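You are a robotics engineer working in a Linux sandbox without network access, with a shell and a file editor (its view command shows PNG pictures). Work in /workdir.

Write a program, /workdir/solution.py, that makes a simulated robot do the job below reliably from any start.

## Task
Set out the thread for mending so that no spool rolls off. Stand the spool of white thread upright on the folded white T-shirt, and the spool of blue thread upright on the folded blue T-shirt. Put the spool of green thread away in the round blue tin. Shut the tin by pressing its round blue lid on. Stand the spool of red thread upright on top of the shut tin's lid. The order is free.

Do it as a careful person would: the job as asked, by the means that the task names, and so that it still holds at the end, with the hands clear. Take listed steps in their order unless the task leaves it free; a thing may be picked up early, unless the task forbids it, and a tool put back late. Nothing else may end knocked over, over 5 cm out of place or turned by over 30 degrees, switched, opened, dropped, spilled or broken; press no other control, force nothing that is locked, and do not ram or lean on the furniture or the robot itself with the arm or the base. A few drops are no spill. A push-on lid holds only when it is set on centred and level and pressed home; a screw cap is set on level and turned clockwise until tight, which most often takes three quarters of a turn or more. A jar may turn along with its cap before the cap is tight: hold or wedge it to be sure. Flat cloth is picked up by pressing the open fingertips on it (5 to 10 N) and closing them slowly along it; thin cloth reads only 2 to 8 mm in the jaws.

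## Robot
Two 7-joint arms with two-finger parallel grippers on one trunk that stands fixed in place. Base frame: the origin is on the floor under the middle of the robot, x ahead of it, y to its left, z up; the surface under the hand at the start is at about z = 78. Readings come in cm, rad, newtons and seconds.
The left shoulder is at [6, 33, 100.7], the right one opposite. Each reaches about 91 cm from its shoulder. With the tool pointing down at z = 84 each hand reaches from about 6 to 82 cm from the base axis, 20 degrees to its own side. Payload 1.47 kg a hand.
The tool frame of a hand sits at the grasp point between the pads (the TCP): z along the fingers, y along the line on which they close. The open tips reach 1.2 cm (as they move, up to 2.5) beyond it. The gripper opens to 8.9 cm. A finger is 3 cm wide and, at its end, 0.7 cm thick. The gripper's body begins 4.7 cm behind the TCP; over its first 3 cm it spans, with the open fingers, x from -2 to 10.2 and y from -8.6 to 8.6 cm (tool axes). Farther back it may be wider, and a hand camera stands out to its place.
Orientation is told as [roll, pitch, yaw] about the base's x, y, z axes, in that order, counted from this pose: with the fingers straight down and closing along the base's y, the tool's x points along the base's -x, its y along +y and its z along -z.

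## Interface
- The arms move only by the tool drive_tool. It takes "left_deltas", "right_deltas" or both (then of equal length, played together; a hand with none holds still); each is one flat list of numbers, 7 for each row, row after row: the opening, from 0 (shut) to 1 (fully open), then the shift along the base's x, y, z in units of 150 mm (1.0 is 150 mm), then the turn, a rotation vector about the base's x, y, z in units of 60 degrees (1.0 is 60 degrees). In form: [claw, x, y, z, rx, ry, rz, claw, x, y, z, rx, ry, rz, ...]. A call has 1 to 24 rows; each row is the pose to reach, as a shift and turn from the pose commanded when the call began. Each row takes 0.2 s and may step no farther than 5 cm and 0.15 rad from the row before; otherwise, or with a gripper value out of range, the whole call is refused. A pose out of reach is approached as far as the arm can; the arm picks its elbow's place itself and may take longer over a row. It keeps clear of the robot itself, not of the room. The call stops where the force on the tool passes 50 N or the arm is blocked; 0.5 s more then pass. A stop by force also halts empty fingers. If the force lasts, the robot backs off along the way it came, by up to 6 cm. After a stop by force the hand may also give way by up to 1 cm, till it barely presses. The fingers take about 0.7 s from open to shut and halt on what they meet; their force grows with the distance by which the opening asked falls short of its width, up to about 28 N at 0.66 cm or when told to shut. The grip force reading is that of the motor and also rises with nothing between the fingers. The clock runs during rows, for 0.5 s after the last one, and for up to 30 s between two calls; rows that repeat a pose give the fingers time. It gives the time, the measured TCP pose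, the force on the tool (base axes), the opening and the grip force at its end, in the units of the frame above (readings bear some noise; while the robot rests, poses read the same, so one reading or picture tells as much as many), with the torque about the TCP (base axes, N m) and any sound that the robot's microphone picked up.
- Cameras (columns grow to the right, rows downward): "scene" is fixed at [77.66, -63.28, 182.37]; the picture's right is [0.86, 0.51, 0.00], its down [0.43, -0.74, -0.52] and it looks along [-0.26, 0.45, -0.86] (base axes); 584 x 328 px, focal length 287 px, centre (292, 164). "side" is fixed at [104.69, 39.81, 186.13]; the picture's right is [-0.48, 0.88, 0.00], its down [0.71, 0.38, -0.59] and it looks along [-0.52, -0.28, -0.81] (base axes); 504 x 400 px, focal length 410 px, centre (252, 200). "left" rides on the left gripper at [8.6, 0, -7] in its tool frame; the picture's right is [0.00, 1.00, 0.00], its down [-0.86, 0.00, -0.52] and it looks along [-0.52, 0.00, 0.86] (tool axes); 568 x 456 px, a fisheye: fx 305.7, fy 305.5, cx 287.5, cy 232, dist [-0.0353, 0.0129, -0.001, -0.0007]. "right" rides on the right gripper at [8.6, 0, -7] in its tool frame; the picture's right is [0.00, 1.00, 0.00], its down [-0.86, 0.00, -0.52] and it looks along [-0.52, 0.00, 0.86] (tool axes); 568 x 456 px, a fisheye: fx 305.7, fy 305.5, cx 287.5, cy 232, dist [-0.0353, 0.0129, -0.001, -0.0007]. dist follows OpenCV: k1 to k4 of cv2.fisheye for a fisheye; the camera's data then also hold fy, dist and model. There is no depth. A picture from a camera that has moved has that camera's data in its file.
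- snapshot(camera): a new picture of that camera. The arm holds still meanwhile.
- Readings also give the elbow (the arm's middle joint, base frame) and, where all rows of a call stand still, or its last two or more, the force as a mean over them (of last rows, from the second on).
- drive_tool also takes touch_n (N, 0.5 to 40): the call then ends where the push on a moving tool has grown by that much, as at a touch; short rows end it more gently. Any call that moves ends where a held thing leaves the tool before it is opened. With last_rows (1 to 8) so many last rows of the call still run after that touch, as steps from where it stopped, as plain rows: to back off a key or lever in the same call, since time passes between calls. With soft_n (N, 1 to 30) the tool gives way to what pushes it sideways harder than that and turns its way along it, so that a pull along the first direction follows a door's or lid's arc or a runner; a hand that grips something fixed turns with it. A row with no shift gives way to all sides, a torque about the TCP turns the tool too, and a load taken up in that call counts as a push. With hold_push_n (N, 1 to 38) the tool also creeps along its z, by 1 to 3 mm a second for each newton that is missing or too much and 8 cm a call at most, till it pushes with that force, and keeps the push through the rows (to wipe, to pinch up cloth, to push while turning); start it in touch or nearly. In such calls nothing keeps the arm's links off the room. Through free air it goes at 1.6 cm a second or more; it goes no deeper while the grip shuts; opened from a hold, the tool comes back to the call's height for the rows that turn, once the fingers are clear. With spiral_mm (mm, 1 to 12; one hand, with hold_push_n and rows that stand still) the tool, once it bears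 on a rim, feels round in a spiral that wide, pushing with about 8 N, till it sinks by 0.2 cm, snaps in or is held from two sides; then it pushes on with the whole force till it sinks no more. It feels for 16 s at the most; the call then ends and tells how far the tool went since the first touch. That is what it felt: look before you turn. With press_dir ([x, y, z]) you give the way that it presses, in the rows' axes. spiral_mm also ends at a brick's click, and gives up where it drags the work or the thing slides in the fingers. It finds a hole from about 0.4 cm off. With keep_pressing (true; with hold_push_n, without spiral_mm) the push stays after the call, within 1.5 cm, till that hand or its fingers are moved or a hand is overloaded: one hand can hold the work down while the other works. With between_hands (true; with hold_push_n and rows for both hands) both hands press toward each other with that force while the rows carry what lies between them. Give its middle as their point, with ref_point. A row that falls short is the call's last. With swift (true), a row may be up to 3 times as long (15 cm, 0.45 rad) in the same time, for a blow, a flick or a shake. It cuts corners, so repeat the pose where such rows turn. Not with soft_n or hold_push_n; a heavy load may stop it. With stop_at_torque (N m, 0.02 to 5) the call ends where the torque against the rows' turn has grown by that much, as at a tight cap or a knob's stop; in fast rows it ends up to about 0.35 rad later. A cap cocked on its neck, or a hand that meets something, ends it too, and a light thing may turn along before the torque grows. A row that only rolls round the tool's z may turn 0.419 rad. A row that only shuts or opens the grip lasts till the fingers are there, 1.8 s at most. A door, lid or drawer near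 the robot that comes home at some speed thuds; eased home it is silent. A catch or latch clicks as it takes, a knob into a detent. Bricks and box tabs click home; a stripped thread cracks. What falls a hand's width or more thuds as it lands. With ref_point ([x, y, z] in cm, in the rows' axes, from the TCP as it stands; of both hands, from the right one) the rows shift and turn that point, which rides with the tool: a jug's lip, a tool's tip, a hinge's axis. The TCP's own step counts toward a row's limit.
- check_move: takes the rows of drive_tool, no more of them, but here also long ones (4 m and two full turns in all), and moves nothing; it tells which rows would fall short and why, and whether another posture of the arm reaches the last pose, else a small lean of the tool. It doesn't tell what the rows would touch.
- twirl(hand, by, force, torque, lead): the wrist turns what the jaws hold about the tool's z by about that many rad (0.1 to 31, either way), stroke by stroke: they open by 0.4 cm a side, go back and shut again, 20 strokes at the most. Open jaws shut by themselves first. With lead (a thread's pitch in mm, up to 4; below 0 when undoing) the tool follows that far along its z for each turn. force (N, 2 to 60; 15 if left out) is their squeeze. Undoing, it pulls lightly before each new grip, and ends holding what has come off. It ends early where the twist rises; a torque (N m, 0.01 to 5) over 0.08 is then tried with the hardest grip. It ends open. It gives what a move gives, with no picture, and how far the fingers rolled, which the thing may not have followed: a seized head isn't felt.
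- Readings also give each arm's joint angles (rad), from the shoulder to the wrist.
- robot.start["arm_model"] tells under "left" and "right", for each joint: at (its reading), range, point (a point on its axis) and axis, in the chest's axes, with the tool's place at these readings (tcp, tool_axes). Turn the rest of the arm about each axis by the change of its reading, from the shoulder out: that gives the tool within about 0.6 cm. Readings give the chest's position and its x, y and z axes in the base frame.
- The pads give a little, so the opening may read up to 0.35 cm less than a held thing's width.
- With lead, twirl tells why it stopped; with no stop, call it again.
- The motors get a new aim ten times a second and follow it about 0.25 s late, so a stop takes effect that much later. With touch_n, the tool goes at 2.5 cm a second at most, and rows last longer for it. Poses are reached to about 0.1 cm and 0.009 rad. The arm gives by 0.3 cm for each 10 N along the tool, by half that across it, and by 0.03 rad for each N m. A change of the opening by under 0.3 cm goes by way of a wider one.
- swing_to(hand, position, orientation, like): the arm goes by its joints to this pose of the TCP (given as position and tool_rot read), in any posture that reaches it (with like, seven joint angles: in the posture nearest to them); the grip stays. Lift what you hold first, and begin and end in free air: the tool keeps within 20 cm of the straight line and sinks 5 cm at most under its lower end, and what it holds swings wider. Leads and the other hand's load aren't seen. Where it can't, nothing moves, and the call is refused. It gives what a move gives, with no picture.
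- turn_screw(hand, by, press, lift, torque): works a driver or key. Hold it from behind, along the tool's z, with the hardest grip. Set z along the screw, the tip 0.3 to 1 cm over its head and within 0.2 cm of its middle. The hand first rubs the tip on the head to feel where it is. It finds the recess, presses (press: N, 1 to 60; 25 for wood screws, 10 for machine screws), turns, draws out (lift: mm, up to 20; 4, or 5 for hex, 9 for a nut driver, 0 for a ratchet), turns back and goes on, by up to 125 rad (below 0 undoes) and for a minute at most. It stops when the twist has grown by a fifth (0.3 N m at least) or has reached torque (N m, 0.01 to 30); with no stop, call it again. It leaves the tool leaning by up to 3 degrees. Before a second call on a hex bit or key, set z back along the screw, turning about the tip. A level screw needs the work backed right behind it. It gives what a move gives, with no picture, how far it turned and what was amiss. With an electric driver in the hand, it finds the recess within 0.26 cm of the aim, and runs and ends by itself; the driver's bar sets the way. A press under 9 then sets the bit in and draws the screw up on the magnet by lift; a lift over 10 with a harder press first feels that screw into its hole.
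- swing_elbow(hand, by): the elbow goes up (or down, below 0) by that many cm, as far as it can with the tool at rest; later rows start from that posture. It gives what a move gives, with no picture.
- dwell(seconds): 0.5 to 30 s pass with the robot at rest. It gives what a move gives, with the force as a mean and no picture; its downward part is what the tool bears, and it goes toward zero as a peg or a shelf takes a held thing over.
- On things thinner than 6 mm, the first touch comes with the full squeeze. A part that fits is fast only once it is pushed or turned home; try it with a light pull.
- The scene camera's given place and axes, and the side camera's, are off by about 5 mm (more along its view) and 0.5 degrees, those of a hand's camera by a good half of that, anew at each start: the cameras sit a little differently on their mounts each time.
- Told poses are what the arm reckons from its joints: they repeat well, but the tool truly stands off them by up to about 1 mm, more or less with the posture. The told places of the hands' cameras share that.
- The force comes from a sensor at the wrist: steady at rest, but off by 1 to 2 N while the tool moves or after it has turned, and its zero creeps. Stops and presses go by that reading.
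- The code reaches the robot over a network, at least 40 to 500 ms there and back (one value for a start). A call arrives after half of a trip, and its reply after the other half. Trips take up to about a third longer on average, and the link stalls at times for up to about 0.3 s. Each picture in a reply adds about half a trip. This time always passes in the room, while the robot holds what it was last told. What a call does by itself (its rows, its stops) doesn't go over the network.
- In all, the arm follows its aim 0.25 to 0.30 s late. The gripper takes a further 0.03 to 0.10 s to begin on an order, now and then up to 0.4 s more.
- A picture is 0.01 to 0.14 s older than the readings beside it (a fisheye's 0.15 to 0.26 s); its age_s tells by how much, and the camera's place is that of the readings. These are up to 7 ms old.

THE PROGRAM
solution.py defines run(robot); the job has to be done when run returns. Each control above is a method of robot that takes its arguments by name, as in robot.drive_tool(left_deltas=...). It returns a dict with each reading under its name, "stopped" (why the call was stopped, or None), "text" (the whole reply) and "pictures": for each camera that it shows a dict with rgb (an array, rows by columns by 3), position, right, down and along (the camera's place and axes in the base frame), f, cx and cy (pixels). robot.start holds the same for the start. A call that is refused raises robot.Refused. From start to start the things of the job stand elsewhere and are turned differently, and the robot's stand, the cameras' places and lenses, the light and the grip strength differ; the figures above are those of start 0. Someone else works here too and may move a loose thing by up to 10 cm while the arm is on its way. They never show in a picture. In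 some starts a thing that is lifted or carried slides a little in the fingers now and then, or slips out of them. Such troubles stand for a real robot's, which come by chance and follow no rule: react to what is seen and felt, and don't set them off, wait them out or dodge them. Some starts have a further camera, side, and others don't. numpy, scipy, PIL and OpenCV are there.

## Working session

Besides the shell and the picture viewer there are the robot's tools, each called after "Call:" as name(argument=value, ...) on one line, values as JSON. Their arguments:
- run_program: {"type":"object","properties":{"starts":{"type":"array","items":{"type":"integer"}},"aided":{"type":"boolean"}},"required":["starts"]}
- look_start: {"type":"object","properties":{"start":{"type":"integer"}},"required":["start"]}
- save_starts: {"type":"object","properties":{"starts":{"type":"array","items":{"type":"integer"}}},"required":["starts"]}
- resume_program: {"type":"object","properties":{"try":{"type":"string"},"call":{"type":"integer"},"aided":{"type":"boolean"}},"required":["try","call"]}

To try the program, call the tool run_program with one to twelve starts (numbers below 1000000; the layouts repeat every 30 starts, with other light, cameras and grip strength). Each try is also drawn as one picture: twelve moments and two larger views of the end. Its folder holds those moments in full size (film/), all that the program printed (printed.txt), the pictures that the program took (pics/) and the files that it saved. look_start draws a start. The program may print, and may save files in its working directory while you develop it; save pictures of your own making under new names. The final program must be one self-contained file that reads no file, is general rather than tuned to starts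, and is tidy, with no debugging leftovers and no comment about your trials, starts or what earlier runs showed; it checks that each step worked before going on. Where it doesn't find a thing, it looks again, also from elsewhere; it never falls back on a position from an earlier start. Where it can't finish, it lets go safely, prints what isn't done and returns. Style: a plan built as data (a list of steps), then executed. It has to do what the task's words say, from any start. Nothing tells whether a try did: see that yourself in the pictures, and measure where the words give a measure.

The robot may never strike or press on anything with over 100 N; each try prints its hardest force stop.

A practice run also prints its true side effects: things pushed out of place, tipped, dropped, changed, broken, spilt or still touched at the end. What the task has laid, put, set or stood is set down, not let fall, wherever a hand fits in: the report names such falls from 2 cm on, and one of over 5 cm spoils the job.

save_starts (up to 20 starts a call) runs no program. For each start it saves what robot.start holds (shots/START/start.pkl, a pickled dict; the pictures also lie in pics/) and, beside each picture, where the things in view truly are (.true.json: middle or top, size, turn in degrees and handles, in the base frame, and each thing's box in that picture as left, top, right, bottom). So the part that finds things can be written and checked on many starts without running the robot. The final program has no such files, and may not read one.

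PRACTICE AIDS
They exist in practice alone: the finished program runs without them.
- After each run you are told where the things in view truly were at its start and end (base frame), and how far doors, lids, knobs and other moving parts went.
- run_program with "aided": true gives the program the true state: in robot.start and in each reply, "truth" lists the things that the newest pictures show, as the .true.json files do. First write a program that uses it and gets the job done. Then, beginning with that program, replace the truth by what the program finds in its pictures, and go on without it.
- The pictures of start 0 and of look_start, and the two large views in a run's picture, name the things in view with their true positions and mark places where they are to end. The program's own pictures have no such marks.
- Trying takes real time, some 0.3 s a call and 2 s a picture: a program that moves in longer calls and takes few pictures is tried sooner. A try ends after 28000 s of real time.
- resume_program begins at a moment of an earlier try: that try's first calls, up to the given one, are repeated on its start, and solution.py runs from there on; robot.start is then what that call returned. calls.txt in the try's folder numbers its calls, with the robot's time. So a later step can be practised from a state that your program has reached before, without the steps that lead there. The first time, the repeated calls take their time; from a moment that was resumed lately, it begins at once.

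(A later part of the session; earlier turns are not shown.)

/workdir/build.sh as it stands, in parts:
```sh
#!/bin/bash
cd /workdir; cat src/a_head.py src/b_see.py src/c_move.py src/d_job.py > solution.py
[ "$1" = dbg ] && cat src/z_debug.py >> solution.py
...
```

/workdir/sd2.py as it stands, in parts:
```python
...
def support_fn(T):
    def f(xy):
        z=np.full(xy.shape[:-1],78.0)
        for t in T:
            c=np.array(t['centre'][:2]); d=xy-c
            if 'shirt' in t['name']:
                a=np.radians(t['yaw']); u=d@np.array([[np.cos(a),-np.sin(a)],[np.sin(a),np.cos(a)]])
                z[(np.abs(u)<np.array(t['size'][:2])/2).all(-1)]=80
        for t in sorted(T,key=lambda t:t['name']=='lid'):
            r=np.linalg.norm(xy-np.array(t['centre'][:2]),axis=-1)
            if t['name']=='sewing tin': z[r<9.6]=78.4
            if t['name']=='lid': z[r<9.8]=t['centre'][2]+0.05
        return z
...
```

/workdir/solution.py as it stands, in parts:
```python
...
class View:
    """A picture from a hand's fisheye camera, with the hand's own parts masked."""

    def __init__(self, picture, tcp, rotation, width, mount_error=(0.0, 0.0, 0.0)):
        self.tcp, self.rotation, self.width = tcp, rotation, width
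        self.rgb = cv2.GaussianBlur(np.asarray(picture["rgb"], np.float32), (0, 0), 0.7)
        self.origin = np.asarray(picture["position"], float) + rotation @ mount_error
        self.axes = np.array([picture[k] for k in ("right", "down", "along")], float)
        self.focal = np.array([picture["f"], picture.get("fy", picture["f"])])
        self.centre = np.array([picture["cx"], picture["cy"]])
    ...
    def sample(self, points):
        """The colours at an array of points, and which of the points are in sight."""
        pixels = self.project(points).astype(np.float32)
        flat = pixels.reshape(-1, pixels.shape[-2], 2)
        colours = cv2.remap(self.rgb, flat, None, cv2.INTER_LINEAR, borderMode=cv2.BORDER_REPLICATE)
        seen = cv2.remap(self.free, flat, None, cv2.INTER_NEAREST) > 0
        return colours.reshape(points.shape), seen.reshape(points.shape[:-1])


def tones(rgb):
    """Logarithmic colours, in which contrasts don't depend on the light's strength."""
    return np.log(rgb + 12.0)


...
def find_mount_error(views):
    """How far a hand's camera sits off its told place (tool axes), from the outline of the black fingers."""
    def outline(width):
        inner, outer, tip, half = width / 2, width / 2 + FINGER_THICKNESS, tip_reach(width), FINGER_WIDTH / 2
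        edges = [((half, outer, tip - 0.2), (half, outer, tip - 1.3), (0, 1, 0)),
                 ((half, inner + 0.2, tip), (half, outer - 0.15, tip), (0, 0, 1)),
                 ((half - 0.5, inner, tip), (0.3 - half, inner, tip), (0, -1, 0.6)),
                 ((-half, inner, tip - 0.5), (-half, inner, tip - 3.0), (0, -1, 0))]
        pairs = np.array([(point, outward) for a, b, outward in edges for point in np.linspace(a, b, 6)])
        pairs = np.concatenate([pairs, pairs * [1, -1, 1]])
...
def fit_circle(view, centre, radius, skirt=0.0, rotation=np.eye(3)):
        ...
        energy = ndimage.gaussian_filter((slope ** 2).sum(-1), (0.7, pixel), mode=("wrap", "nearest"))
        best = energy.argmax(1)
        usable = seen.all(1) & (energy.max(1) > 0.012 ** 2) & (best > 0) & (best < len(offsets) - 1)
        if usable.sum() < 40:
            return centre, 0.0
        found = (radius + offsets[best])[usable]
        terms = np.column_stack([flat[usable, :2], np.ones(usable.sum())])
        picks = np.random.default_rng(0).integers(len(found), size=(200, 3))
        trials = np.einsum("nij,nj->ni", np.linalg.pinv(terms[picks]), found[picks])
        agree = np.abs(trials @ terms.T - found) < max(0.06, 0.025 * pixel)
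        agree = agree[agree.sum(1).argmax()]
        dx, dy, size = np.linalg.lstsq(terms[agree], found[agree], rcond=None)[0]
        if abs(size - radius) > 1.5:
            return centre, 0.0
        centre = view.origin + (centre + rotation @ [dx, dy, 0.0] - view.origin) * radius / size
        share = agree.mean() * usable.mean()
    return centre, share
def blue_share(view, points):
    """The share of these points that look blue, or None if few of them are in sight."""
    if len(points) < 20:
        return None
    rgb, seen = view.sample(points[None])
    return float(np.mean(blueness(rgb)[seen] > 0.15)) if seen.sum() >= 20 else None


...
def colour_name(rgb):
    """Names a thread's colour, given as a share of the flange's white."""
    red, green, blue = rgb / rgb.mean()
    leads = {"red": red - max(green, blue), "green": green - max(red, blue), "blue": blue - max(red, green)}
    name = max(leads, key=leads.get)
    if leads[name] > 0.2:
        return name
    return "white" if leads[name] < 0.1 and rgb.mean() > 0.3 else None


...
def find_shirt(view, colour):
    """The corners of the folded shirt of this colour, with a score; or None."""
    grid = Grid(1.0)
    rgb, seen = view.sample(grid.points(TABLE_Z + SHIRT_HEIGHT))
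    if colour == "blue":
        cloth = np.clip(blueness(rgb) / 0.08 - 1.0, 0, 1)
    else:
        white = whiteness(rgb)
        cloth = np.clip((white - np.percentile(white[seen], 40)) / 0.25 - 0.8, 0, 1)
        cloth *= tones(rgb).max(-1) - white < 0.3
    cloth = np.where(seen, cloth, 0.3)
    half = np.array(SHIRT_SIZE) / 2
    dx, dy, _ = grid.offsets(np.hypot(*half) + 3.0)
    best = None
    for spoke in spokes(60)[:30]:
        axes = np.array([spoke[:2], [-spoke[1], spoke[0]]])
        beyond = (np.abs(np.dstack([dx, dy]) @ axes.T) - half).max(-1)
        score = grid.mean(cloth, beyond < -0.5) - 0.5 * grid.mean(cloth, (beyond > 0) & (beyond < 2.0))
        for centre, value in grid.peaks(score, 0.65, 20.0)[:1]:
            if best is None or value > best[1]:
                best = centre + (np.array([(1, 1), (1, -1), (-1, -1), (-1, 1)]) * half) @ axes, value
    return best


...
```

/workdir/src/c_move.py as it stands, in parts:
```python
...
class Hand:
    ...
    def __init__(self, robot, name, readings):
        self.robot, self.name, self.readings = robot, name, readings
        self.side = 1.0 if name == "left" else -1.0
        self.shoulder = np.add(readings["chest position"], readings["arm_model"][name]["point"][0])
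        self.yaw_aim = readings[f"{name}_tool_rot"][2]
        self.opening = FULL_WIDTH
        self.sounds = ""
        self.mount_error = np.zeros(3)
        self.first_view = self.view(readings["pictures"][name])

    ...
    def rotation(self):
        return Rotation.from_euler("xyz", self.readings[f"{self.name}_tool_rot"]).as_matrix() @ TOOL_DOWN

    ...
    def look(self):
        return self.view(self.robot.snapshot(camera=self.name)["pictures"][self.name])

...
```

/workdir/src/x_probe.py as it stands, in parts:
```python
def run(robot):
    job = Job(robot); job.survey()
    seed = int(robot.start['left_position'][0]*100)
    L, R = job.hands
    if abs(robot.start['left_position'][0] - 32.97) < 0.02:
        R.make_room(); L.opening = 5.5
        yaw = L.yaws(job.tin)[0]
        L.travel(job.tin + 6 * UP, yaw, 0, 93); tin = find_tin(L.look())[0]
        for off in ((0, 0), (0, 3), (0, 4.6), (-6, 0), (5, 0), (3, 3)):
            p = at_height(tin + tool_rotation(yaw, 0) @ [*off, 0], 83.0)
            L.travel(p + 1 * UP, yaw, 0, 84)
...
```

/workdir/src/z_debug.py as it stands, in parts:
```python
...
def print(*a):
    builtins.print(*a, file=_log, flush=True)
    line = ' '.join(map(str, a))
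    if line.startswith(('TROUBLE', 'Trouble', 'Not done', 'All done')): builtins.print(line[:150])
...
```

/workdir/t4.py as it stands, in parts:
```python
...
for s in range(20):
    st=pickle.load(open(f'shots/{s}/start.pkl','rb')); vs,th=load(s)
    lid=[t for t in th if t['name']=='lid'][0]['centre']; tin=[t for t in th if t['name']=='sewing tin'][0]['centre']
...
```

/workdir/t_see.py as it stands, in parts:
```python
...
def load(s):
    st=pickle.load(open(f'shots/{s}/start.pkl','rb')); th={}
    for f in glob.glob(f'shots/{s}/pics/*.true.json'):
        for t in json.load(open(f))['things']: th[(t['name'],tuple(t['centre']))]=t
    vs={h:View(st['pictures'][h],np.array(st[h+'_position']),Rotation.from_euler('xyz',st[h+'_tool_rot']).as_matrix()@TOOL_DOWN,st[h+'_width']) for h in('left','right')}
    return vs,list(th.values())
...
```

View /workdir/v/a.png

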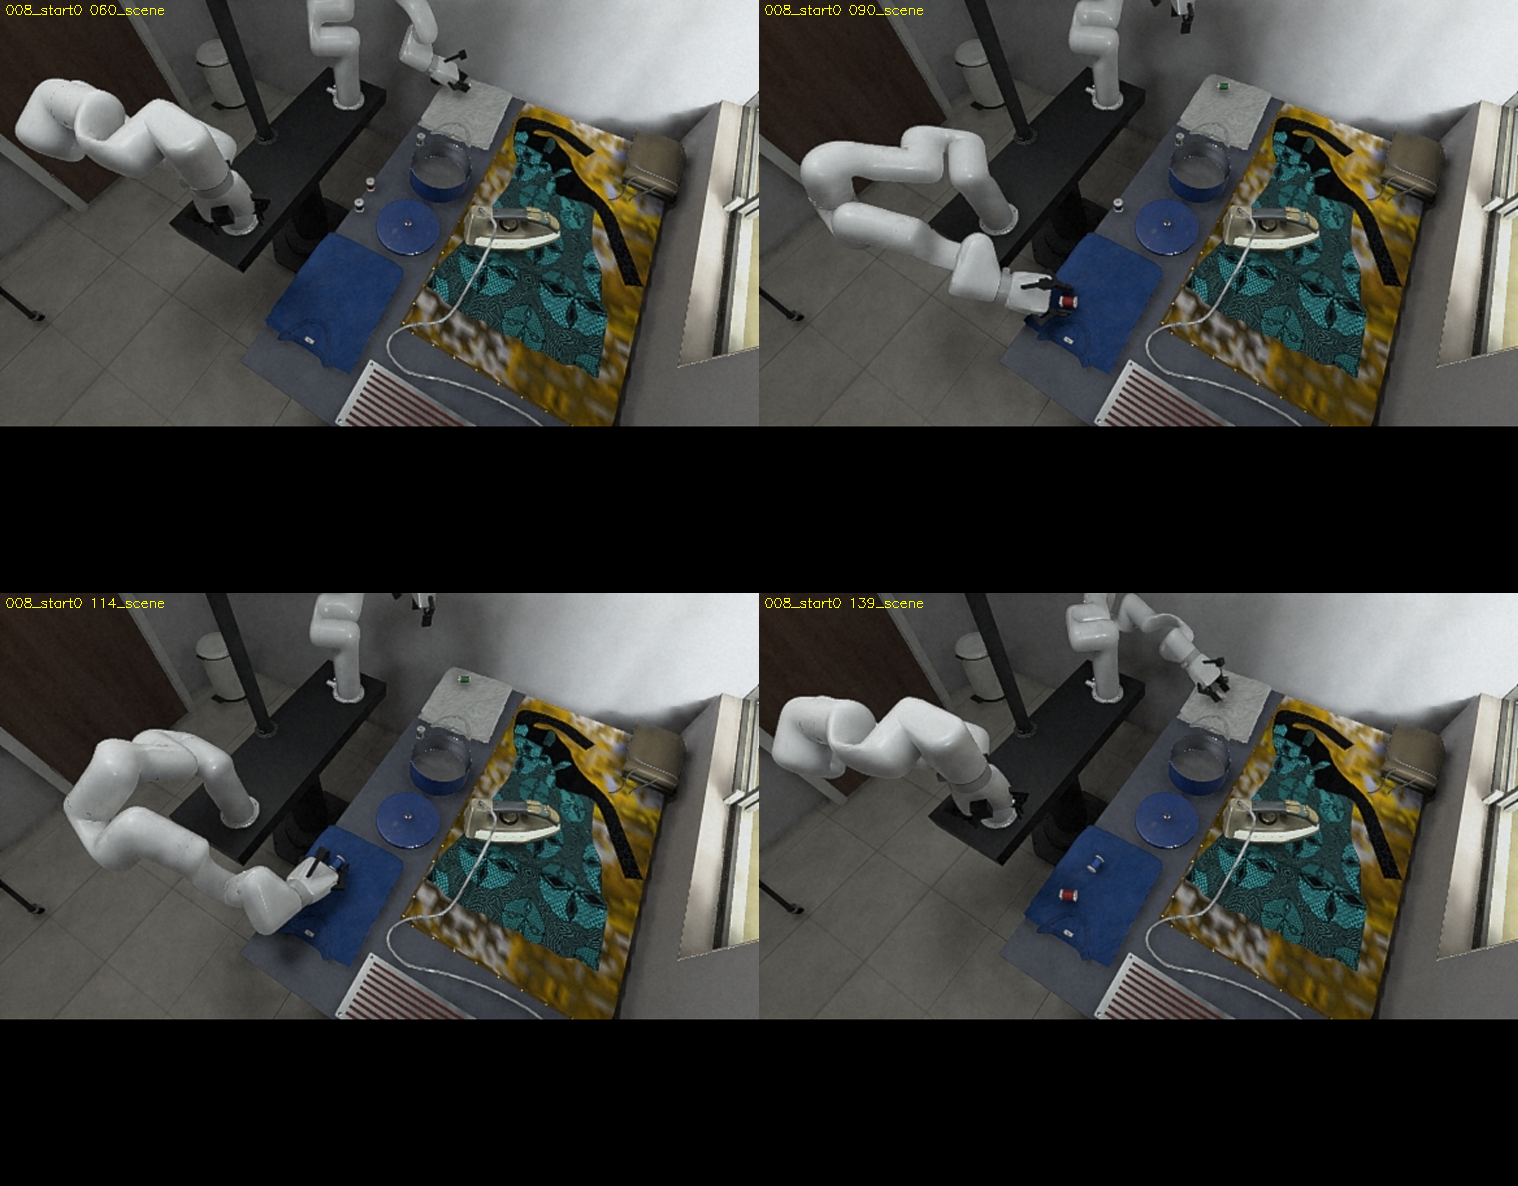

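```bash
cd /workdir && mkdir -p old && cp -r src old/src1 && cat > src/a_head.py <<'E'
"""Sets out four spools of thread: two on folded shirts, one in a tin, one on the shut tin.

PLAN lists the steps. Before each one both hand cameras survey the table; a step that goes wrong is
taken up again from what is then seen. Lengths are in cm, angles in rad and forces in N, in the
robot's base frame unless named otherwise.
"""
from dataclasses import dataclass, field
from functools import cached_property
from itertools import product

import cv2
import numpy as np
from scipy import ndimage
from scipy.spatial.transform import Rotation

TABLE_Z = 78.0
WORK_AREA = ((22.0, 86.0), (-72.0, 72.0))
SPOOL_RADIUS, SPOOL_HEIGHT, THREAD_RADIUS, FLANGE_HEIGHT = 1.4, 4.3, 1.2, 0.35
SHIRT_SIZE, SHIRT_Z = (28.0, 33.0), TABLE_Z + 2.0
TIN_RADIUS, TIN_FLOOR_Z, RIM_Z = 9.6, TABLE_Z + 0.4, TABLE_Z + 8.5
LID_RADIUS, LID_HEIGHT, LID_DOME, KNOB_RADIUS, KNOB_HEIGHT = 9.82, 1.65, 0.2, 1.1, 1.75
LOOSE_LID_Z, SHUT_LID_Z = TABLE_Z + LID_HEIGHT, RIM_Z + 0.25

UP = np.array([0.0, 0.0, 1.0])
TOOL_DOWN = np.diag([-1.0, 1.0, -1.0])
FULL_WIDTH, FINGER_WIDTH, FINGER_THICKNESS = 8.9, 3.0, 0.8
ARM_LENGTH, WRIST_LENGTH, WRIST_OFFSET = 64.7, 24.7, 7.6
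PARK_SPOT, PARK_YAW = (36.0, 24.0, 113.0), 0.1
ASIDE_SPOT, ASIDE_YAW = (30.0, 44.0, 110.0), 0.8
SAFE_Z = 97.0


class Trouble(Exception):
    """A step went otherwise than planned; it is taken up again after a fresh look."""


def unit(v):
    return v / np.maximum(np.linalg.norm(v, axis=-1, keepdims=True), 1e-9)


def at_height(xy, z):
    return np.array([xy[0], xy[1], z], float)


def apart(a, b):
    """The level distance between places."""
    return np.linalg.norm(np.asarray(a)[..., :2] - np.asarray(b)[..., :2], axis=-1)


def spokes(count):
    """Level unit vectors spread evenly round a circle."""
    angles = 2 * np.pi * np.arange(count) / count
    return np.stack([np.cos(angles), np.sin(angles), np.zeros(count)], -1)


def raster(cell, around=None, radius=0.0):
    """Places on the table in a square raster, over the whole work area or round one place."""
    spans = WORK_AREA if around is None else [(c - radius, c + radius) for c in around[:2]]
    x, y = np.meshgrid(*(np.arange(a, b, cell) for a, b in spans), indexing="ij")
    return np.dstack([x, y, np.full(x.shape, TABLE_Z)])


def inset(corners, places):
    """How far places lie inside a convex polygon whose corners run anticlockwise."""
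    sides = unit(np.roll(corners, -1, axis=0) - corners)
    offsets = np.asarray(places)[..., None, :2] - corners
    return (sides[:, 0] * offsets[..., 1] - sides[:, 1] * offsets[..., 0]).min(-1)


def tip_reach(width):
    """How far the fingertips stand beyond the TCP at this opening."""
    return 2.45 - 1.35 * (width / FULL_WIDTH) ** 3


def tool_rotation(yaw, lean):
    """The tool turned by yaw and leaning about its closing line; a lean below 0 lowers the camera's side."""
    return Rotation.from_euler("xyz", [0.0, lean, yaw]).as_matrix() @ TOOL_DOWN


E
cat > src/b_see.py <<'E'
# ---------------------------------------------------------------- seeing

def arc(radius, height, first, last, count):
    """Points and tangents of an arc about a round thing's axis; at 0 degrees it faces the camera."""
    return [[(radius * np.cos(a), radius * np.sin(a), height), (-np.sin(a), np.cos(a), 0.0)]
            for a in np.radians(np.linspace(first, last, count))]


SPOOL_OUTLINE = np.array(
    arc(SPOOL_RADIUS, SPOOL_HEIGHT / 2, 100, 260, 9)
    + arc(SPOOL_RADIUS, -SPOOL_HEIGHT / 2, -70, 70, 7)
    + arc(SPOOL_RADIUS, SPOOL_HEIGHT / 2 - FLANGE_HEIGHT, -65, 65, 7)
    + arc(THREAD_RADIUS, FLANGE_HEIGHT - SPOOL_HEIGHT / 2, -50, 50, 5)
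    + [[(0.0, side * THREAD_RADIUS, height), UP] for side in (-1, 1) for height in np.linspace(-1.3, 1.0, 5)])
LID_OUTLINE = np.array(
    arc(LID_RADIUS, 0.0, 85, 275, 26) + arc(LID_RADIUS, -LID_HEIGHT, -70, 70, 18)
    + arc(KNOB_RADIUS, KNOB_HEIGHT, 90, 270, 6))
RIM_OUTLINE = np.array(arc(TIN_RADIUS, 0.0, 0, 351, 40))


@dataclass
class Sighting:
    """A round thing's middle and axis, and how well a picture bears them out."""
    centre: np.ndarray
    axis: np.ndarray
    score: float
    colour: str = None

    @property
    def upright(self):
        return self.axis[2] > 0.995


def tones(rgb):
    """Logarithmic colours, in which contrasts don't depend on the light's strength."""
    return np.log(rgb + 12.0)


def whiteness(rgb):
    return tones(rgb).min(-1)


def blueness(rgb):
    other = rgb[..., :2].max(-1)
    return (rgb[..., 2] - other) / (rgb[..., 2] + other + 12.0)


class View:
    """A picture from a hand's fisheye camera, with the hand's own parts masked."""

    def __init__(self, picture, tcp, rotation, width, mount_error=(0.0, 0.0, 0.0)):
        self.tcp, self.rotation, self.width = tcp, rotation, width
        self.rgb = cv2.GaussianBlur(np.asarray(picture["rgb"], np.float32), (0, 0), 0.7)
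        self.origin = np.asarray(picture["position"], float) + rotation @ mount_error
        self.axes = np.array([picture[k] for k in ("right", "down", "along")], float)
        self.focal = np.array([picture["f"], picture.get("fy", picture["f"])])
        self.centre = np.array([picture["cx"], picture["cy"]])
        self.dist = np.asarray(picture["dist"], float)

    @cached_property
    def free(self):
        """Which pixels show the room and not the hand."""
        rows, columns = self.rgb.shape[:2]
        v, u = np.mgrid[:rows, :columns]
        free = (np.hypot(u - self.centre[0], v - self.centre[1]) < 1.02 * self.focal[0]).astype(np.uint8)
        free[int(0.89 * rows):] = 0
        inner, tip = self.width / 2 - 0.15, tip_reach(self.width) + 0.25
        finger = [(inner, tip), (inner + 1.1, tip), (inner + 2.0, -1.0), (inner, -3.0), (inner + 2.0, -3.0)]
        link = [(inner, -1.0), (inner + 2.0, -1.0), (inner + 4.5, -3.2), (inner + 4.5, -5.0), (inner, -5.0)]
        for part, side in product((finger, link), (-1, 1)):
            corners = np.array([(x, side * y, z) for x in (-1.7, 1.7) for y, z in part])
            hull = cv2.convexHull(self.project(self.tcp + corners @ self.rotation.T).astype(np.int32))
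            cv2.fillConvexPoly(free, hull, 0)
        return free

    @cached_property
    def edges(self):
        """Each pixel's edge direction as a doubled angle, of length near 1 where it stands out of the grain."""
        down, right = np.gradient(tones(self.rgb), axis=(0, 1))
        xx, yy, xy = (cv2.GaussianBlur(p.sum(-1), (0, 0), 0.8) for p in (right * right, down * down, right * down))
        grain = np.percentile((xx + yy)[self.free > 0], 30) + 1e-6
        weight = ndimage.binary_erosion(self.free, iterations=2) / (xx + yy + 2 * grain)
        return np.dstack([weight * (xx - yy), weight * 2 * xy]).astype(np.float32)

    @cached_property
    def white_level(self):
        return np.percentile(whiteness(self.rgb), 99.5)

    def project(self, points):
        local = (points - self.origin) @ self.axes.T
        off_axis = np.maximum(np.hypot(local[..., 0], local[..., 1]), 1e-9)
        angle = np.minimum(np.arctan2(off_axis, local[..., 2]), 1.4)
        bent = angle * np.polyval([*self.dist[::-1], 1.0], angle ** 2)
        return (local[..., :2] * (bent / off_axis)[..., None] * self.focal + self.centre).astype(np.float32)

    def sample(self, points):
        """The colours at an array of points, and which of the points are in sight."""
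        pixels = self.project(points).reshape(-1, points.shape[-2], 2)
        colours = cv2.remap(self.rgb, pixels, None, cv2.INTER_LINEAR, borderMode=cv2.BORDER_REPLICATE)
        seen = cv2.remap(self.free, pixels, None, cv2.INTER_NEAREST) > 0
        return colours.reshape(points.shape), seen.reshape(points.shape[:-1])

    def frames(self, centres, axes):
        """For round things: the radius that faces the camera, the one across it, and the axis' nearer end."""
        sight = self.origin - centres
        along = (axes * sight).sum(-1, keepdims=True)
        facing, axes = unit(sight - along * axes), np.where(along < 0, -axes, axes)
        return np.stack([facing, np.cross(axes, facing), axes], -2)

    def agreement(self, outline, centres, axes):
        """How well the edges follow an outline at each of many poses, up to 1; straight edges don't count."""
        frames = self.frames(centres, axes)
        points = centres[:, None] + outline[:, 0] @ frames
        pixels = self.project(points)
        x, y = np.moveaxis(unit(self.project(points + 0.05 * outline[:, 1] @ frames) - pixels), -1, 0)
        expected = np.dstack([y * y - x * x, -2 * x * y])
        expected -= expected.mean(1, keepdims=True)
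        found = cv2.remap(self.edges, pixels, None, cv2.INTER_LINEAR)
        return (found * expected).sum((1, 2)) / ((expected ** 2).sum((1, 2)) + 1e-6)

    def search(self, outline, centres, axes, count):
        """The poses, out of those given, that agree best with the edges; one for each place."""
        centres, axes = (a.reshape(-1, 3) for a in np.broadcast_arrays(centres, axes))
        scores = np.concatenate([[]] + [self.agreement(outline, centres[i:i + 2000], axes[i:i + 2000])
                                        for i in range(0, len(centres), 2000)])
        found = []
        while len(found) < count and scores.max(initial=0.0) > 0.25:
            best = scores.argmax()
            found.append(Sighting(centres[best], axes[best], scores[best]))
            scores[apart(centres, centres[best]) < 2.0] = 0.0
        return found

    def settle(self, outline, guess, depth=0.0, tilt=0.0):
        """Refines a pose in ever smaller steps; depth and tilt say how free it is along the sight and to turn."""
        centre, axis, random = guess.centre, guess.axis, np.random.default_rng(0)
        for step in (0.25, 0.2, 0.15, 0.1, 0.06, 0.03):
            shift, slide, turn = (step * random.normal(size=(250, n)) for n in (3, 1, 3))
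            centres = centre + shift * [1, 1, 0] + depth * slide * unit(self.origin - centre)
            axes = unit(axis + tilt * turn)
            best = np.argsort(self.agreement(outline, centres, axes))[-8:]
            centre, axis = centres[best].mean(0), unit(axes[best].mean(0))
        return Sighting(centre, axis, self.agreement(outline, centre[None], axis[None])[0])

    def slid_to(self, point, z):
        """The point at height z on the same line of sight."""
        return self.origin + (point - self.origin) * (z - self.origin[2]) / (point[2] - self.origin[2])

    def within_sight(self, places, farthest):
        near = np.linalg.norm(places - self.origin, axis=-1) < farthest
        return places[near & self.sample(places)[1]]

    def blue_share(self, points):
        """The share of these points that look blue, or None if few of them are in sight."""
        if len(points) < 20:
            return None
        rgb, seen = self.sample(points)
        return float(np.mean(blueness(rgb)[seen] > 0.15)) if seen.sum() >= 20 else None


def find_mount_error(views):
    """How far a hand's camera sits off its told place (tool axes), from the outline of the black fingers."""
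    def outline(width):
        inner, outer, tip, half = width / 2, width / 2 + FINGER_THICKNESS, tip_reach(width), FINGER_WIDTH / 2
        edges = [((half, outer, tip - 0.2), (half, outer, tip - 1.3), (0, 1, 0)),
                 ((half, inner + 0.2, tip), (half, outer - 0.15, tip), (0, 0, 1)),
                 ((half - 0.5, inner, tip), (0.3 - half, inner, tip), (0, -1, 0.6)),
                 ((-half, inner, tip - 0.5), (-half, inner, tip - 3.0), (0, -1, 0))]
        pairs = np.array([(point, outward) for a, b, outward in edges for point in np.linspace(a, b, 6)])
        pairs = np.concatenate([pairs, pairs * [1, -1, 1]])
        return pairs[:, 0], pairs[:, 1]

    def contrast(errors, gap):
        total = 0.0
        for view in views:
            points, outward = outline(view.width)
            inside, outside = (
                tones(view.sample(view.tcp + (points + k * outward - errors[:, None]) @ view.rotation.T)[0].max(-1))
                for k in (-gap, gap))
            total = total + np.clip(outside - inside, -0.2, 0.8).mean(-1)
        return total

    frame = views[0].axes @ views[0].rotation
    best = np.zeros(3)
    for step in (0.16, 0.04, 0.015):
        across, along = np.arange(-7, 8) * step, np.arange(-7, 8) * 2 * step
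        errors = best + np.stack(np.meshgrid(across, across, along), -1).reshape(-1, 3) @ frame
        best = errors[contrast(errors, max(step, 0.05)).argmax()]
    return best


def fit_circle(view, centre, radius, skirt=0.0):
    """The exact centre of a level circle of known radius, from the edges near it; or None.

    A skirt hangs below the circle: where it faces the camera, its lower edge is the outline.
    """
    rays = spokes(180)
    for band in (1.0, 0.5, 0.4):
        offsets = np.arange(-band, band + 1e-6, 0.025)
        base = centre - skirt * (rays @ (view.origin - centre) > radius)[:, None] * UP
        rgb, seen = view.sample(base[:, None] + rays[:, None] * (radius + offsets)[None, :, None])
        pixel = np.linalg.norm(view.origin - centre) / view.focal[0] / 0.025
        slope = ndimage.gaussian_filter1d(tones(rgb), 0.6 * pixel, axis=1, order=1) * pixel
        energy = ndimage.gaussian_filter((slope ** 2).sum(-1), (0.7, pixel), mode=("wrap", "nearest"))
        best = energy.argmax(1)
        usable = seen.all(1) & (energy.max(1) > 0.012 ** 2) & (best > 0) & (best < len(offsets) - 1)
        if usable.sum() < 40:
            return None
        found = (radius + offsets[best])[usable]
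        terms = np.column_stack([rays[usable, :2], np.ones(usable.sum())])
        picks = np.random.default_rng(0).integers(len(found), size=(200, 3))
        trials = np.einsum("nij,nj->ni", np.linalg.pinv(terms[picks]), found[picks])
        agree = np.abs(trials @ terms.T - found) < max(0.06, 0.025 * pixel)
        agree = agree[agree.sum(1).argmax()]
        dx, dy, size = np.linalg.lstsq(terms[agree], found[agree], rcond=None)[0]
        if abs(size - radius) > 1.5:
            return None
        centre = view.origin + (centre + [dx, dy, 0.0] - view.origin) * radius / size
    return centre if agree.sum() >= 50 else None


def best_of(sightings):
    return max((s for s in sightings if s), key=lambda s: s.score, default=None)


def disc_points(view, disc, radius):
    rings = spokes(24)[None] * np.linspace(0.3, 0.9, 6)[:, None, None] * radius
    return disc.centre + rings.reshape(-1, 3) @ view.frames(disc.centre, disc.axis)


def find_tin(view):
    """The middle of the open tin's rim, or None. The tin is blue outside and bare inside."""
    def is_tin(rim):
        facing = spokes(48)[spokes(48) @ (view.origin - rim.centre) > TIN_RADIUS + 3.0]
        wall = rim.centre + TIN_RADIUS * facing[None] - np.arange(1.5, 7.0)[:, None, None] * UP
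        outside, inside = view.blue_share(wall.reshape(-1, 3)), view.blue_share(disc_points(view, rim, TIN_RADIUS))
        return rim.score > 0.4 and inside is not None and inside < 0.15 and (outside is None or outside > 0.25)

    places = view.within_sight(raster(0.4) + (RIM_Z - TABLE_Z) * UP, 70.0)
    return best_of(filter(is_tin, (view.settle(RIM_OUTLINE, rim) for rim in view.search(RIM_OUTLINE, places, UP, 4))))


def find_lid(view, centres, axes):
    """The middle and axis of the blue lid's top, sought at the given poses and free to tilt from them; or None."""
    lids = [view.settle(LID_OUTLINE, lid, 3.0, 0.25) for lid in view.search(LID_OUTLINE, centres, axes, 4)]
    return best_of(lid for lid in lids
                   if lid.score > 0.4 and (view.blue_share(disc_points(view, lid, LID_RADIUS)) or 0.0) > 0.6)


def colour_name(rgb):
    """Names a thread's colour, given as a share of the flange's white."""
    red, green, blue = rgb / rgb.mean()
    leads = {"red": red - max(green, blue), "green": green - max(red, blue), "blue": blue - max(red, green)}
    name = max(leads, key=leads.get)
    if leads[name] > 0.2:
        return name
    return "white" if leads[name] < 0.1 and rgb.mean() > 0.3 else None


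def examine_spool(view, spool):
    """Tells whether an outline has a spool's white flanges; names its thread and turns its axis to the hole."""
    def colours(parts):
        return view.sample(spool.centre + np.array(parts)[:, 0] @ frame)[0]

    frame = view.frames(spool.centre, spool.axis)
    facing, _, ahead = frame @ unit(view.origin - spool.centre)
    end = SPOOL_HEIGHT / 2
    rims = arc(SPOOL_RADIUS, end - 0.17, -40, 40, 6) + arc(SPOOL_RADIUS, 0.17 - end, -40, 40, 6)
    flange = colours(arc(0.9, end, 0, 330, 12) if ahead > 0.35 else rims)
    white = np.median(flange, axis=0)
    bare = end - FLANGE_HEIGHT - 0.2 - 0.3 * ahead / max(facing, 0.01)
    if bare > 0.5:
        thread = colours([p for height in np.linspace(-1.2, bare, 5) for p in arc(THREAD_RADIUS, height, -25, 25, 3)])
        spool.colour = colour_name(np.median(thread, axis=0) / np.maximum(white, 1.0))
    if not spool.upright:
        middle = colours(arc(0.1, end, 0, 270, 4) + arc(0.25, end, 0, 315, 8))
        spool.axis = frame[2] if whiteness(middle).min() < whiteness(flange).min() - 0.08 else -frame[2]
    spool.f = (view.white_level - whiteness(white), np.ptp(tones(white)), np.ptp(np.percentile(whiteness(flange), [15, 85])), ahead)
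    return True


def find_spools(view, floors, support, lying):
    """The spools that stand, or lie, over these points of the supports; support(places) gives their heights."""
    rise = SPOOL_RADIUS if lying else SPOOL_HEIGHT / 2
    places = view.within_sight(floors + rise * UP, 62.0)
    axes = spokes(24)[:12, None] if lying else UP
    spools = []
    for guess in view.search(SPOOL_OUTLINE, places, axes, 20 if lying else 10):
        close = np.linalg.norm(guess.centre - view.origin) < 28.0
        spool = view.settle(SPOOL_OUTLINE, guess, 4.0 if close else 0.0, 0.7 if lying else 0.0)
        resting = support(spool.centre) + rise
        if abs(spool.centre[2] - resting) < 1.3 and (spool.upright or abs(spool.axis[2]) < 0.12):
            spool.centre = view.slid_to(spool.centre, resting)
        if spool.score > 0.4 and examine_spool(view, spool):
            spools.append(spool)
    return spools


def find_shirt(view, colour):
    """The corners of the folded shirt of this colour, with a score; or None."""
    def mean(window):
        return cv2.filter2D(cloth, -1, window / window.sum(), borderType=cv2.BORDER_CONSTANT)

    places = raster(1.0) + (SHIRT_Z - TABLE_Z) * UP
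    rgb, seen = view.sample(places)
    if colour == "blue":
        cloth = np.clip(blueness(rgb) / 0.08 - 1.0, 0, 1)
    else:
        white = whiteness(rgb)
        cloth = np.clip((white - np.percentile(white[seen], 40)) / 0.25 - 0.8, 0, 1)
        cloth *= tones(rgb).max(-1) - white < 0.3
    cloth = np.where(seen, cloth, 0.3)
    half = np.array(SHIRT_SIZE) / 2
    offsets = raster(1.0, (0.5, 0.5), 25.5)[..., :2]
    best = None
    for spoke in spokes(60)[:30]:
        axes = np.array([spoke[:2], [-spoke[1], spoke[0]]])
        beyond = (np.abs(offsets @ axes.T) - half).max(-1)
        score = mean(beyond < -0.5) - 0.5 * mean((beyond > 0) & (beyond < 2.0))
        centre = places.reshape(-1, 3)[score.argmax(), :2]
        if score.max() > (best[1] if best else 0.65):
            best = centre + (np.array([(1, 1), (-1, 1), (-1, -1), (1, -1)]) * half) @ axes, score.max()
    return best


E
cat > tv.py <<'E'
import pickle,json,glob,time,sys,os,numpy as np
exec(open('src/a_head.py').read()+open('src/b_see.py').read())
np.set_printoptions(precision=2,suppress=True,linewidth=200)
def lv(f):
    p,tcp,rot,w,e,T=pickle.load(open(f,'rb'))
    T=(T['things'] if isinstance(T,dict) else T) or []
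    return View(p,tcp,rot,w,e),T
def starts(r=range(20)):
    for s in r:
        st=pickle.load(open(f'shots/{s}/start.pkl','rb')); th={}
        for f in glob.glob(f'shots/{s}/pics/*.true.json'):
            for t in json.load(open(f))['things']: th[(t['name'],tuple(t['centre']))]=t
        for h in('left','right'):
            a=(st['pictures'][h],np.array(st[h+'_position']),Rotation.from_euler('xyz',st[h+'_tool_rot']).as_matrix()@TOOL_DOWN,st[h+'_width'])
            c=f'shots/{s}/mount_{h}.npy'
            if not os.path.exists(c): np.save(c,find_mount_error([View(*a)]))
            yield f'shot{s}{h[0]}',View(*a,np.load(c)),list(th.values())
def runs(pat):
    for f in sorted(glob.glob(f'runs/{pat}/view*.pkl')):
        v,T=lv(f)
        if np.any(pickle.load(open(f,'rb'))[4]): yield f[5:].replace('view_','').replace('_start','s')[:-4],v,T
def support_fn(T):
    def f(P):
        xy=np.asarray(P)[...,:2]; z=np.full(xy.shape[:-1],78.0)
        for t in T:
            if 'shirt' in t['name']:
                d=xy-t['centre'][:2]; a=np.radians(t['yaw']); u=d@np.array([[np.cos(a),-np.sin(a)],[np.sin(a),np.cos(a)]])
                z=np.where((np.abs(u)<np.array(t['size'][:2])/2).all(-1),80,z)
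        for t in sorted(T,key=lambda t:t['name']=='lid'):
            r=np.linalg.norm(xy-np.array(t['centre'][:2]),axis=-1)
            if t['name']=='sewing tin': z=np.where(r<9.6,78.4,z)
            if t['name']=='lid': z=np.where(r<9.8,t['centre'][2]+0.1,z)
        return z
    return f
def named(T,n): return [t for t in T if t['name']==n]
def crop(v,c,r=4.5,size=200,text=''):
    im=np.clip(v.rgb,0,255).astype(np.uint8)
    u=v.project(np.array([c],float))[0]; k=min(199,max(8,int(r/np.linalg.norm(v.origin-c)*305)))
    x,y=int(np.clip(u[0],0,567)),int(np.clip(u[1],0,455)); im=np.pad(im,((200,200),(200,200),(0,0)))
    o=cv2.resize(im[y+200-k:y+200+k,x+200-k:x+200+k,::-1],(size,size),interpolation=cv2.INTER_CUBIC)
    for i,l in enumerate(text.split('\n')): cv2.putText(o,l,(2,12+12*i),0,0.4,(0,255,255),1)
    return o
def tile(ims,out,cols=8):
    while len(ims)%cols: ims.append(ims[0]*0)
    cv2.imwrite(out,np.vstack([np.hstack(ims[i:i+cols]) for i in range(0,len(ims),cols)]))
E
cat > ts1.py <<'E'
from tv import *
import itertools
D=list(itertools.chain(starts(),runs('00[78]*'),runs('006_start[38]')))
D=[d for d in D if d[1].width>3.5][int(sys.argv[1])::2]
R=[]
for f,v,T in D:
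    sup=support_fn(T); fl=raster(0.4); fl[...,2]=sup(fl); sp=named(T,'thread spool')
    for lying in (0,1):
        t0=time.time(); found=find_spools(v,fl,sup,lying); dt=time.time()-t0
        for s in found:
            ds=[np.linalg.norm(np.cross(s.centre-t['centre'],unit(v.origin-s.centre))) for t in sp]+[99]; k=int(np.argmin(ds))
            t=sp[k] if ds[k]<3.5 else None
            R.append(dict(f=f,s=s.score,c=s.centre,a=s.axis,col=s.colour,feat=s.f,lying=lying,t=t,ray=ds[k],d=np.linalg.norm(v.origin-s.centre),img=crop(v,s.centre,size=100),dt=dt))
    for t in sp:
        c=np.array(t['centre'],float)
        R.append(dict(f=f,truth=t,d=np.linalg.norm(v.origin-c),seen=v.sample(c+SPOOL_OUTLINE[:,0]@v.frames(c,UP))[1].mean(),img=crop(v,c,size=100)))
pickle.dump(R,open(f'v/R{sys.argv[1]}.pkl','wb'))
E
time (OMP_NUM_THREADS=1 python3 ts1.py 0 & OMP_NUM_THREADS=1 python3 ts1.py 1; wait)
```

```text
real	4m47.008s
user	9m16.300s
sys	0m5.094s
```

```bash
cd /workdir && cat > ts2.py <<'E'
from tv import *
R=pickle.load(open('v/R0.pkl','rb'))+pickle.load(open('v/R1.pkl','rb'))
F=[r for r in R if 's' in r]; T=[r for r in R if 'truth' in r]
def tp(r): return r['t'] is not None and r['ray']<1.0 and (r['t']['tilt']>45)==bool(r['lying'])
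P=lambda a,q=(0,2,10,50,90,98,100): np.percentile(a,q)
print('views',len({r['f'] for r in R}),'time',np.mean([r['dt'] for r in F if r['lying']]),np.mean([r['dt'] for r in F if not r['lying']]))
for ly in(0,1):
  for col in('white','red','green','blue',None):
    for ok in(1,0):
        r=[x for x in F if x['lying']==ly and x['col']==col and tp(x)==ok and (ok or x['t'] is None)]
        if r: print('ly',ly,col,'TP' if ok else 'FP',len(r),'score',P([x['s'] for x in r],(0,10,50,90,100)),'dim',P([x['feat'][0] for x in r],(0,10,50,90,100)),'chroma',P([x['feat'][1] for x in r],(10,50,90,100)),'spread',P([x['feat'][2] for x in r],(10,50,90,100)))
E
python3 ts2.py
```

```text
views 225 time 2.1542515629525063 0.36510935306549075
ly 0 white TP 111 score [0.41 0.55 0.82 0.88 0.91] dim [-0.25 -0.01  0.18  0.44  1.03] chroma [0.02 0.06 0.1  0.17] spread [0.03 0.08 0.25 0.57]
ly 0 white FP 226 score [0.4  0.41 0.43 0.5  0.59] dim [0.07 0.4  0.67 1.64 2.28] chroma [0.04 0.13 0.42 1.34] spread [0.03 0.1  0.48 1.15]
ly 0 red TP 104 score [0.47 0.73 0.82 0.88 0.91] dim [-0.15 -0.02  0.2   0.39  1.4 ] chroma [0.02 0.07 0.1  0.55] spread [0.03 0.08 0.15 1.5 ]
ly 0 red FP 5 score [0.41 0.41 0.43 0.5  0.53] dim [1.07 1.08 1.23 1.96 2.04] chroma [0.12 0.64 0.88 0.94] spread [0.08 0.11 0.4  0.51]
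ly 0 green TP 113 score [0.44 0.74 0.8  0.89 0.91] dim [-0.33 -0.07  0.14  0.41  1.05] chroma [0.01 0.05 0.1  0.27] spread [0.03 0.07 0.21 1.53]
ly 0 blue TP 94 score [0.4  0.73 0.8  0.88 0.91] dim [-0.25 -0.05  0.19  0.36  0.76] chroma [0.02 0.06 0.1  0.18] spread [0.04 0.08 0.2  1.99]
ly 0 blue FP 25 score [0.4  0.41 0.45 0.52 0.56] dim [0.45 0.61 1.45 1.81 2.25] chroma [0.06 0.41 1.02 1.79] spread [0.21 0.42 0.84 1.04]
ly 0 None TP 29 score [0.47 0.66 0.88 0.92 0.95] dim [-0.08  0.    0.24  0.43  1.82] chroma [0.02 0.05 0.1  0.76] spread [0.04 0.09 0.16 1.56]
ly 0 None FP 190 score [0.4  0.41 0.44 0.52 0.65] dim [-0.02  0.4   0.89  1.72  2.17] chroma [0.03 0.1  0.48 1.03] spread [0.04 0.13 0.41 1.26]
ly 1 white TP 18 score [0.57 0.69 0.83 0.88 0.91] dim [0.06 0.1  0.38 0.74 0.93] chroma [0.07 0.1  0.11 0.12] spread [0.07 0.18 0.3  0.38]
ly 1 white FP 2091 score [0.4  0.42 0.47 0.56 0.69] dim [-0.13  0.46  0.88  1.6   2.34] chroma [0.03 0.11 0.46 1.95] spread [0.05 0.23 0.92 1.87]
ly 1 red TP 35 score [0.42 0.49 0.92 0.95 0.96] dim [-0.09  0.11  0.27  0.76  1.12] chroma [0.01 0.05 0.11 0.36] spread [0.07 0.23 0.75 1.62]
ly 1 red FP 54 score [0.4  0.41 0.47 0.55 0.64] dim [0.45 0.94 1.19 1.7  2.14] chroma [0.08 0.44 0.8  0.97] spread [0.07 0.46 0.78 1.1 ]
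ly 1 green TP 22 score [0.6  0.65 0.85 0.9  0.92] dim [0.05 0.09 0.42 0.89 0.92] chroma [0.07 0.1  0.11 0.11] spread [0.06 0.19 0.45 1.33]
ly 1 blue TP 41 score [0.52 0.69 0.85 0.9  0.93] dim [-0.22  0.02  0.36  0.59  0.76] chroma [0.01 0.05 0.12 0.15] spread [0.12 0.28 0.55 0.79]
ly 1 blue FP 167 score [0.4  0.42 0.47 0.53 0.78] dim [0.12 0.56 1.11 1.78 2.4 ] chroma [0.12 0.63 0.92 1.61] spread [0.33 0.64 1.05 2.36]
ly 1 None FP 337 score [0.4  0.42 0.5  0.61 0.79] dim [-0.13  0.51  1.01  1.63  2.41] chroma [0.06 0.25 0.57 1.49] spread [0.09 0.45 0.99 1.71]
```

```bash
cd /workdir && cat >> ts2.py <<'E'
print()
ok=lambda r: r['feat'][0]<1.0 and r['feat'][1]<0.25
def lab(r,txt):
    im=cv2.resize(r['img'],(160,160))
    for i,l in enumerate(txt.split('\n')): cv2.putText(im,l,(2,10+11*i),0,0.36,(0,255,255),1)
    return im
d=lambda r:'%s\n%.2f %s %s d%d\n%.2f %.2f %.2f'%(r['f'][:18],r['s'],r['col'],'ly' if r['lying'] else 'up',r['d'],*r['feat'][:3])
fp=sorted([r for r in F if r['t'] is None and ok(r) and r['col']],key=lambda r:-r['s'])[:20]
lo=sorted([r for r in F if tp(r) and r['lying'] and r['col']=='white'],key=lambda r:r['s'])[:10]
# things in full sight whose best sighting near them is wrong or missing
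bad=[]
for t in T:
    if t['seen']<1 or t['d']>58: continue
    c=[r for r in F if r['f']==t['f'] and r['t'] is not None and r['t']['centre']==t['truth']['centre'] and ok(r)]
    b=max(c,key=lambda r:r['s'],default=None)
    if b is None or not tp(b) or b['s']<0.6: bad.append((t['d'],lab(t,'%s\nd%d tilt%d\n%s'%(t['f'][:18],t['d'],t['truth']['tilt'],b and '%.2f %s ly%d'%(b['s'],b['col'],b['lying'])))))
print(len(bad),'of',sum(t['seen']==1 and t['d']<58 for t in T))
tile([lab(r,d(r)) for r in fp+lo]+[b[1] for b in sorted(bad,key=lambda b:b[0])][:40],'v/a.png',10)
E
python3 ts2.py | tail -1
```

```text
9 of 490
```

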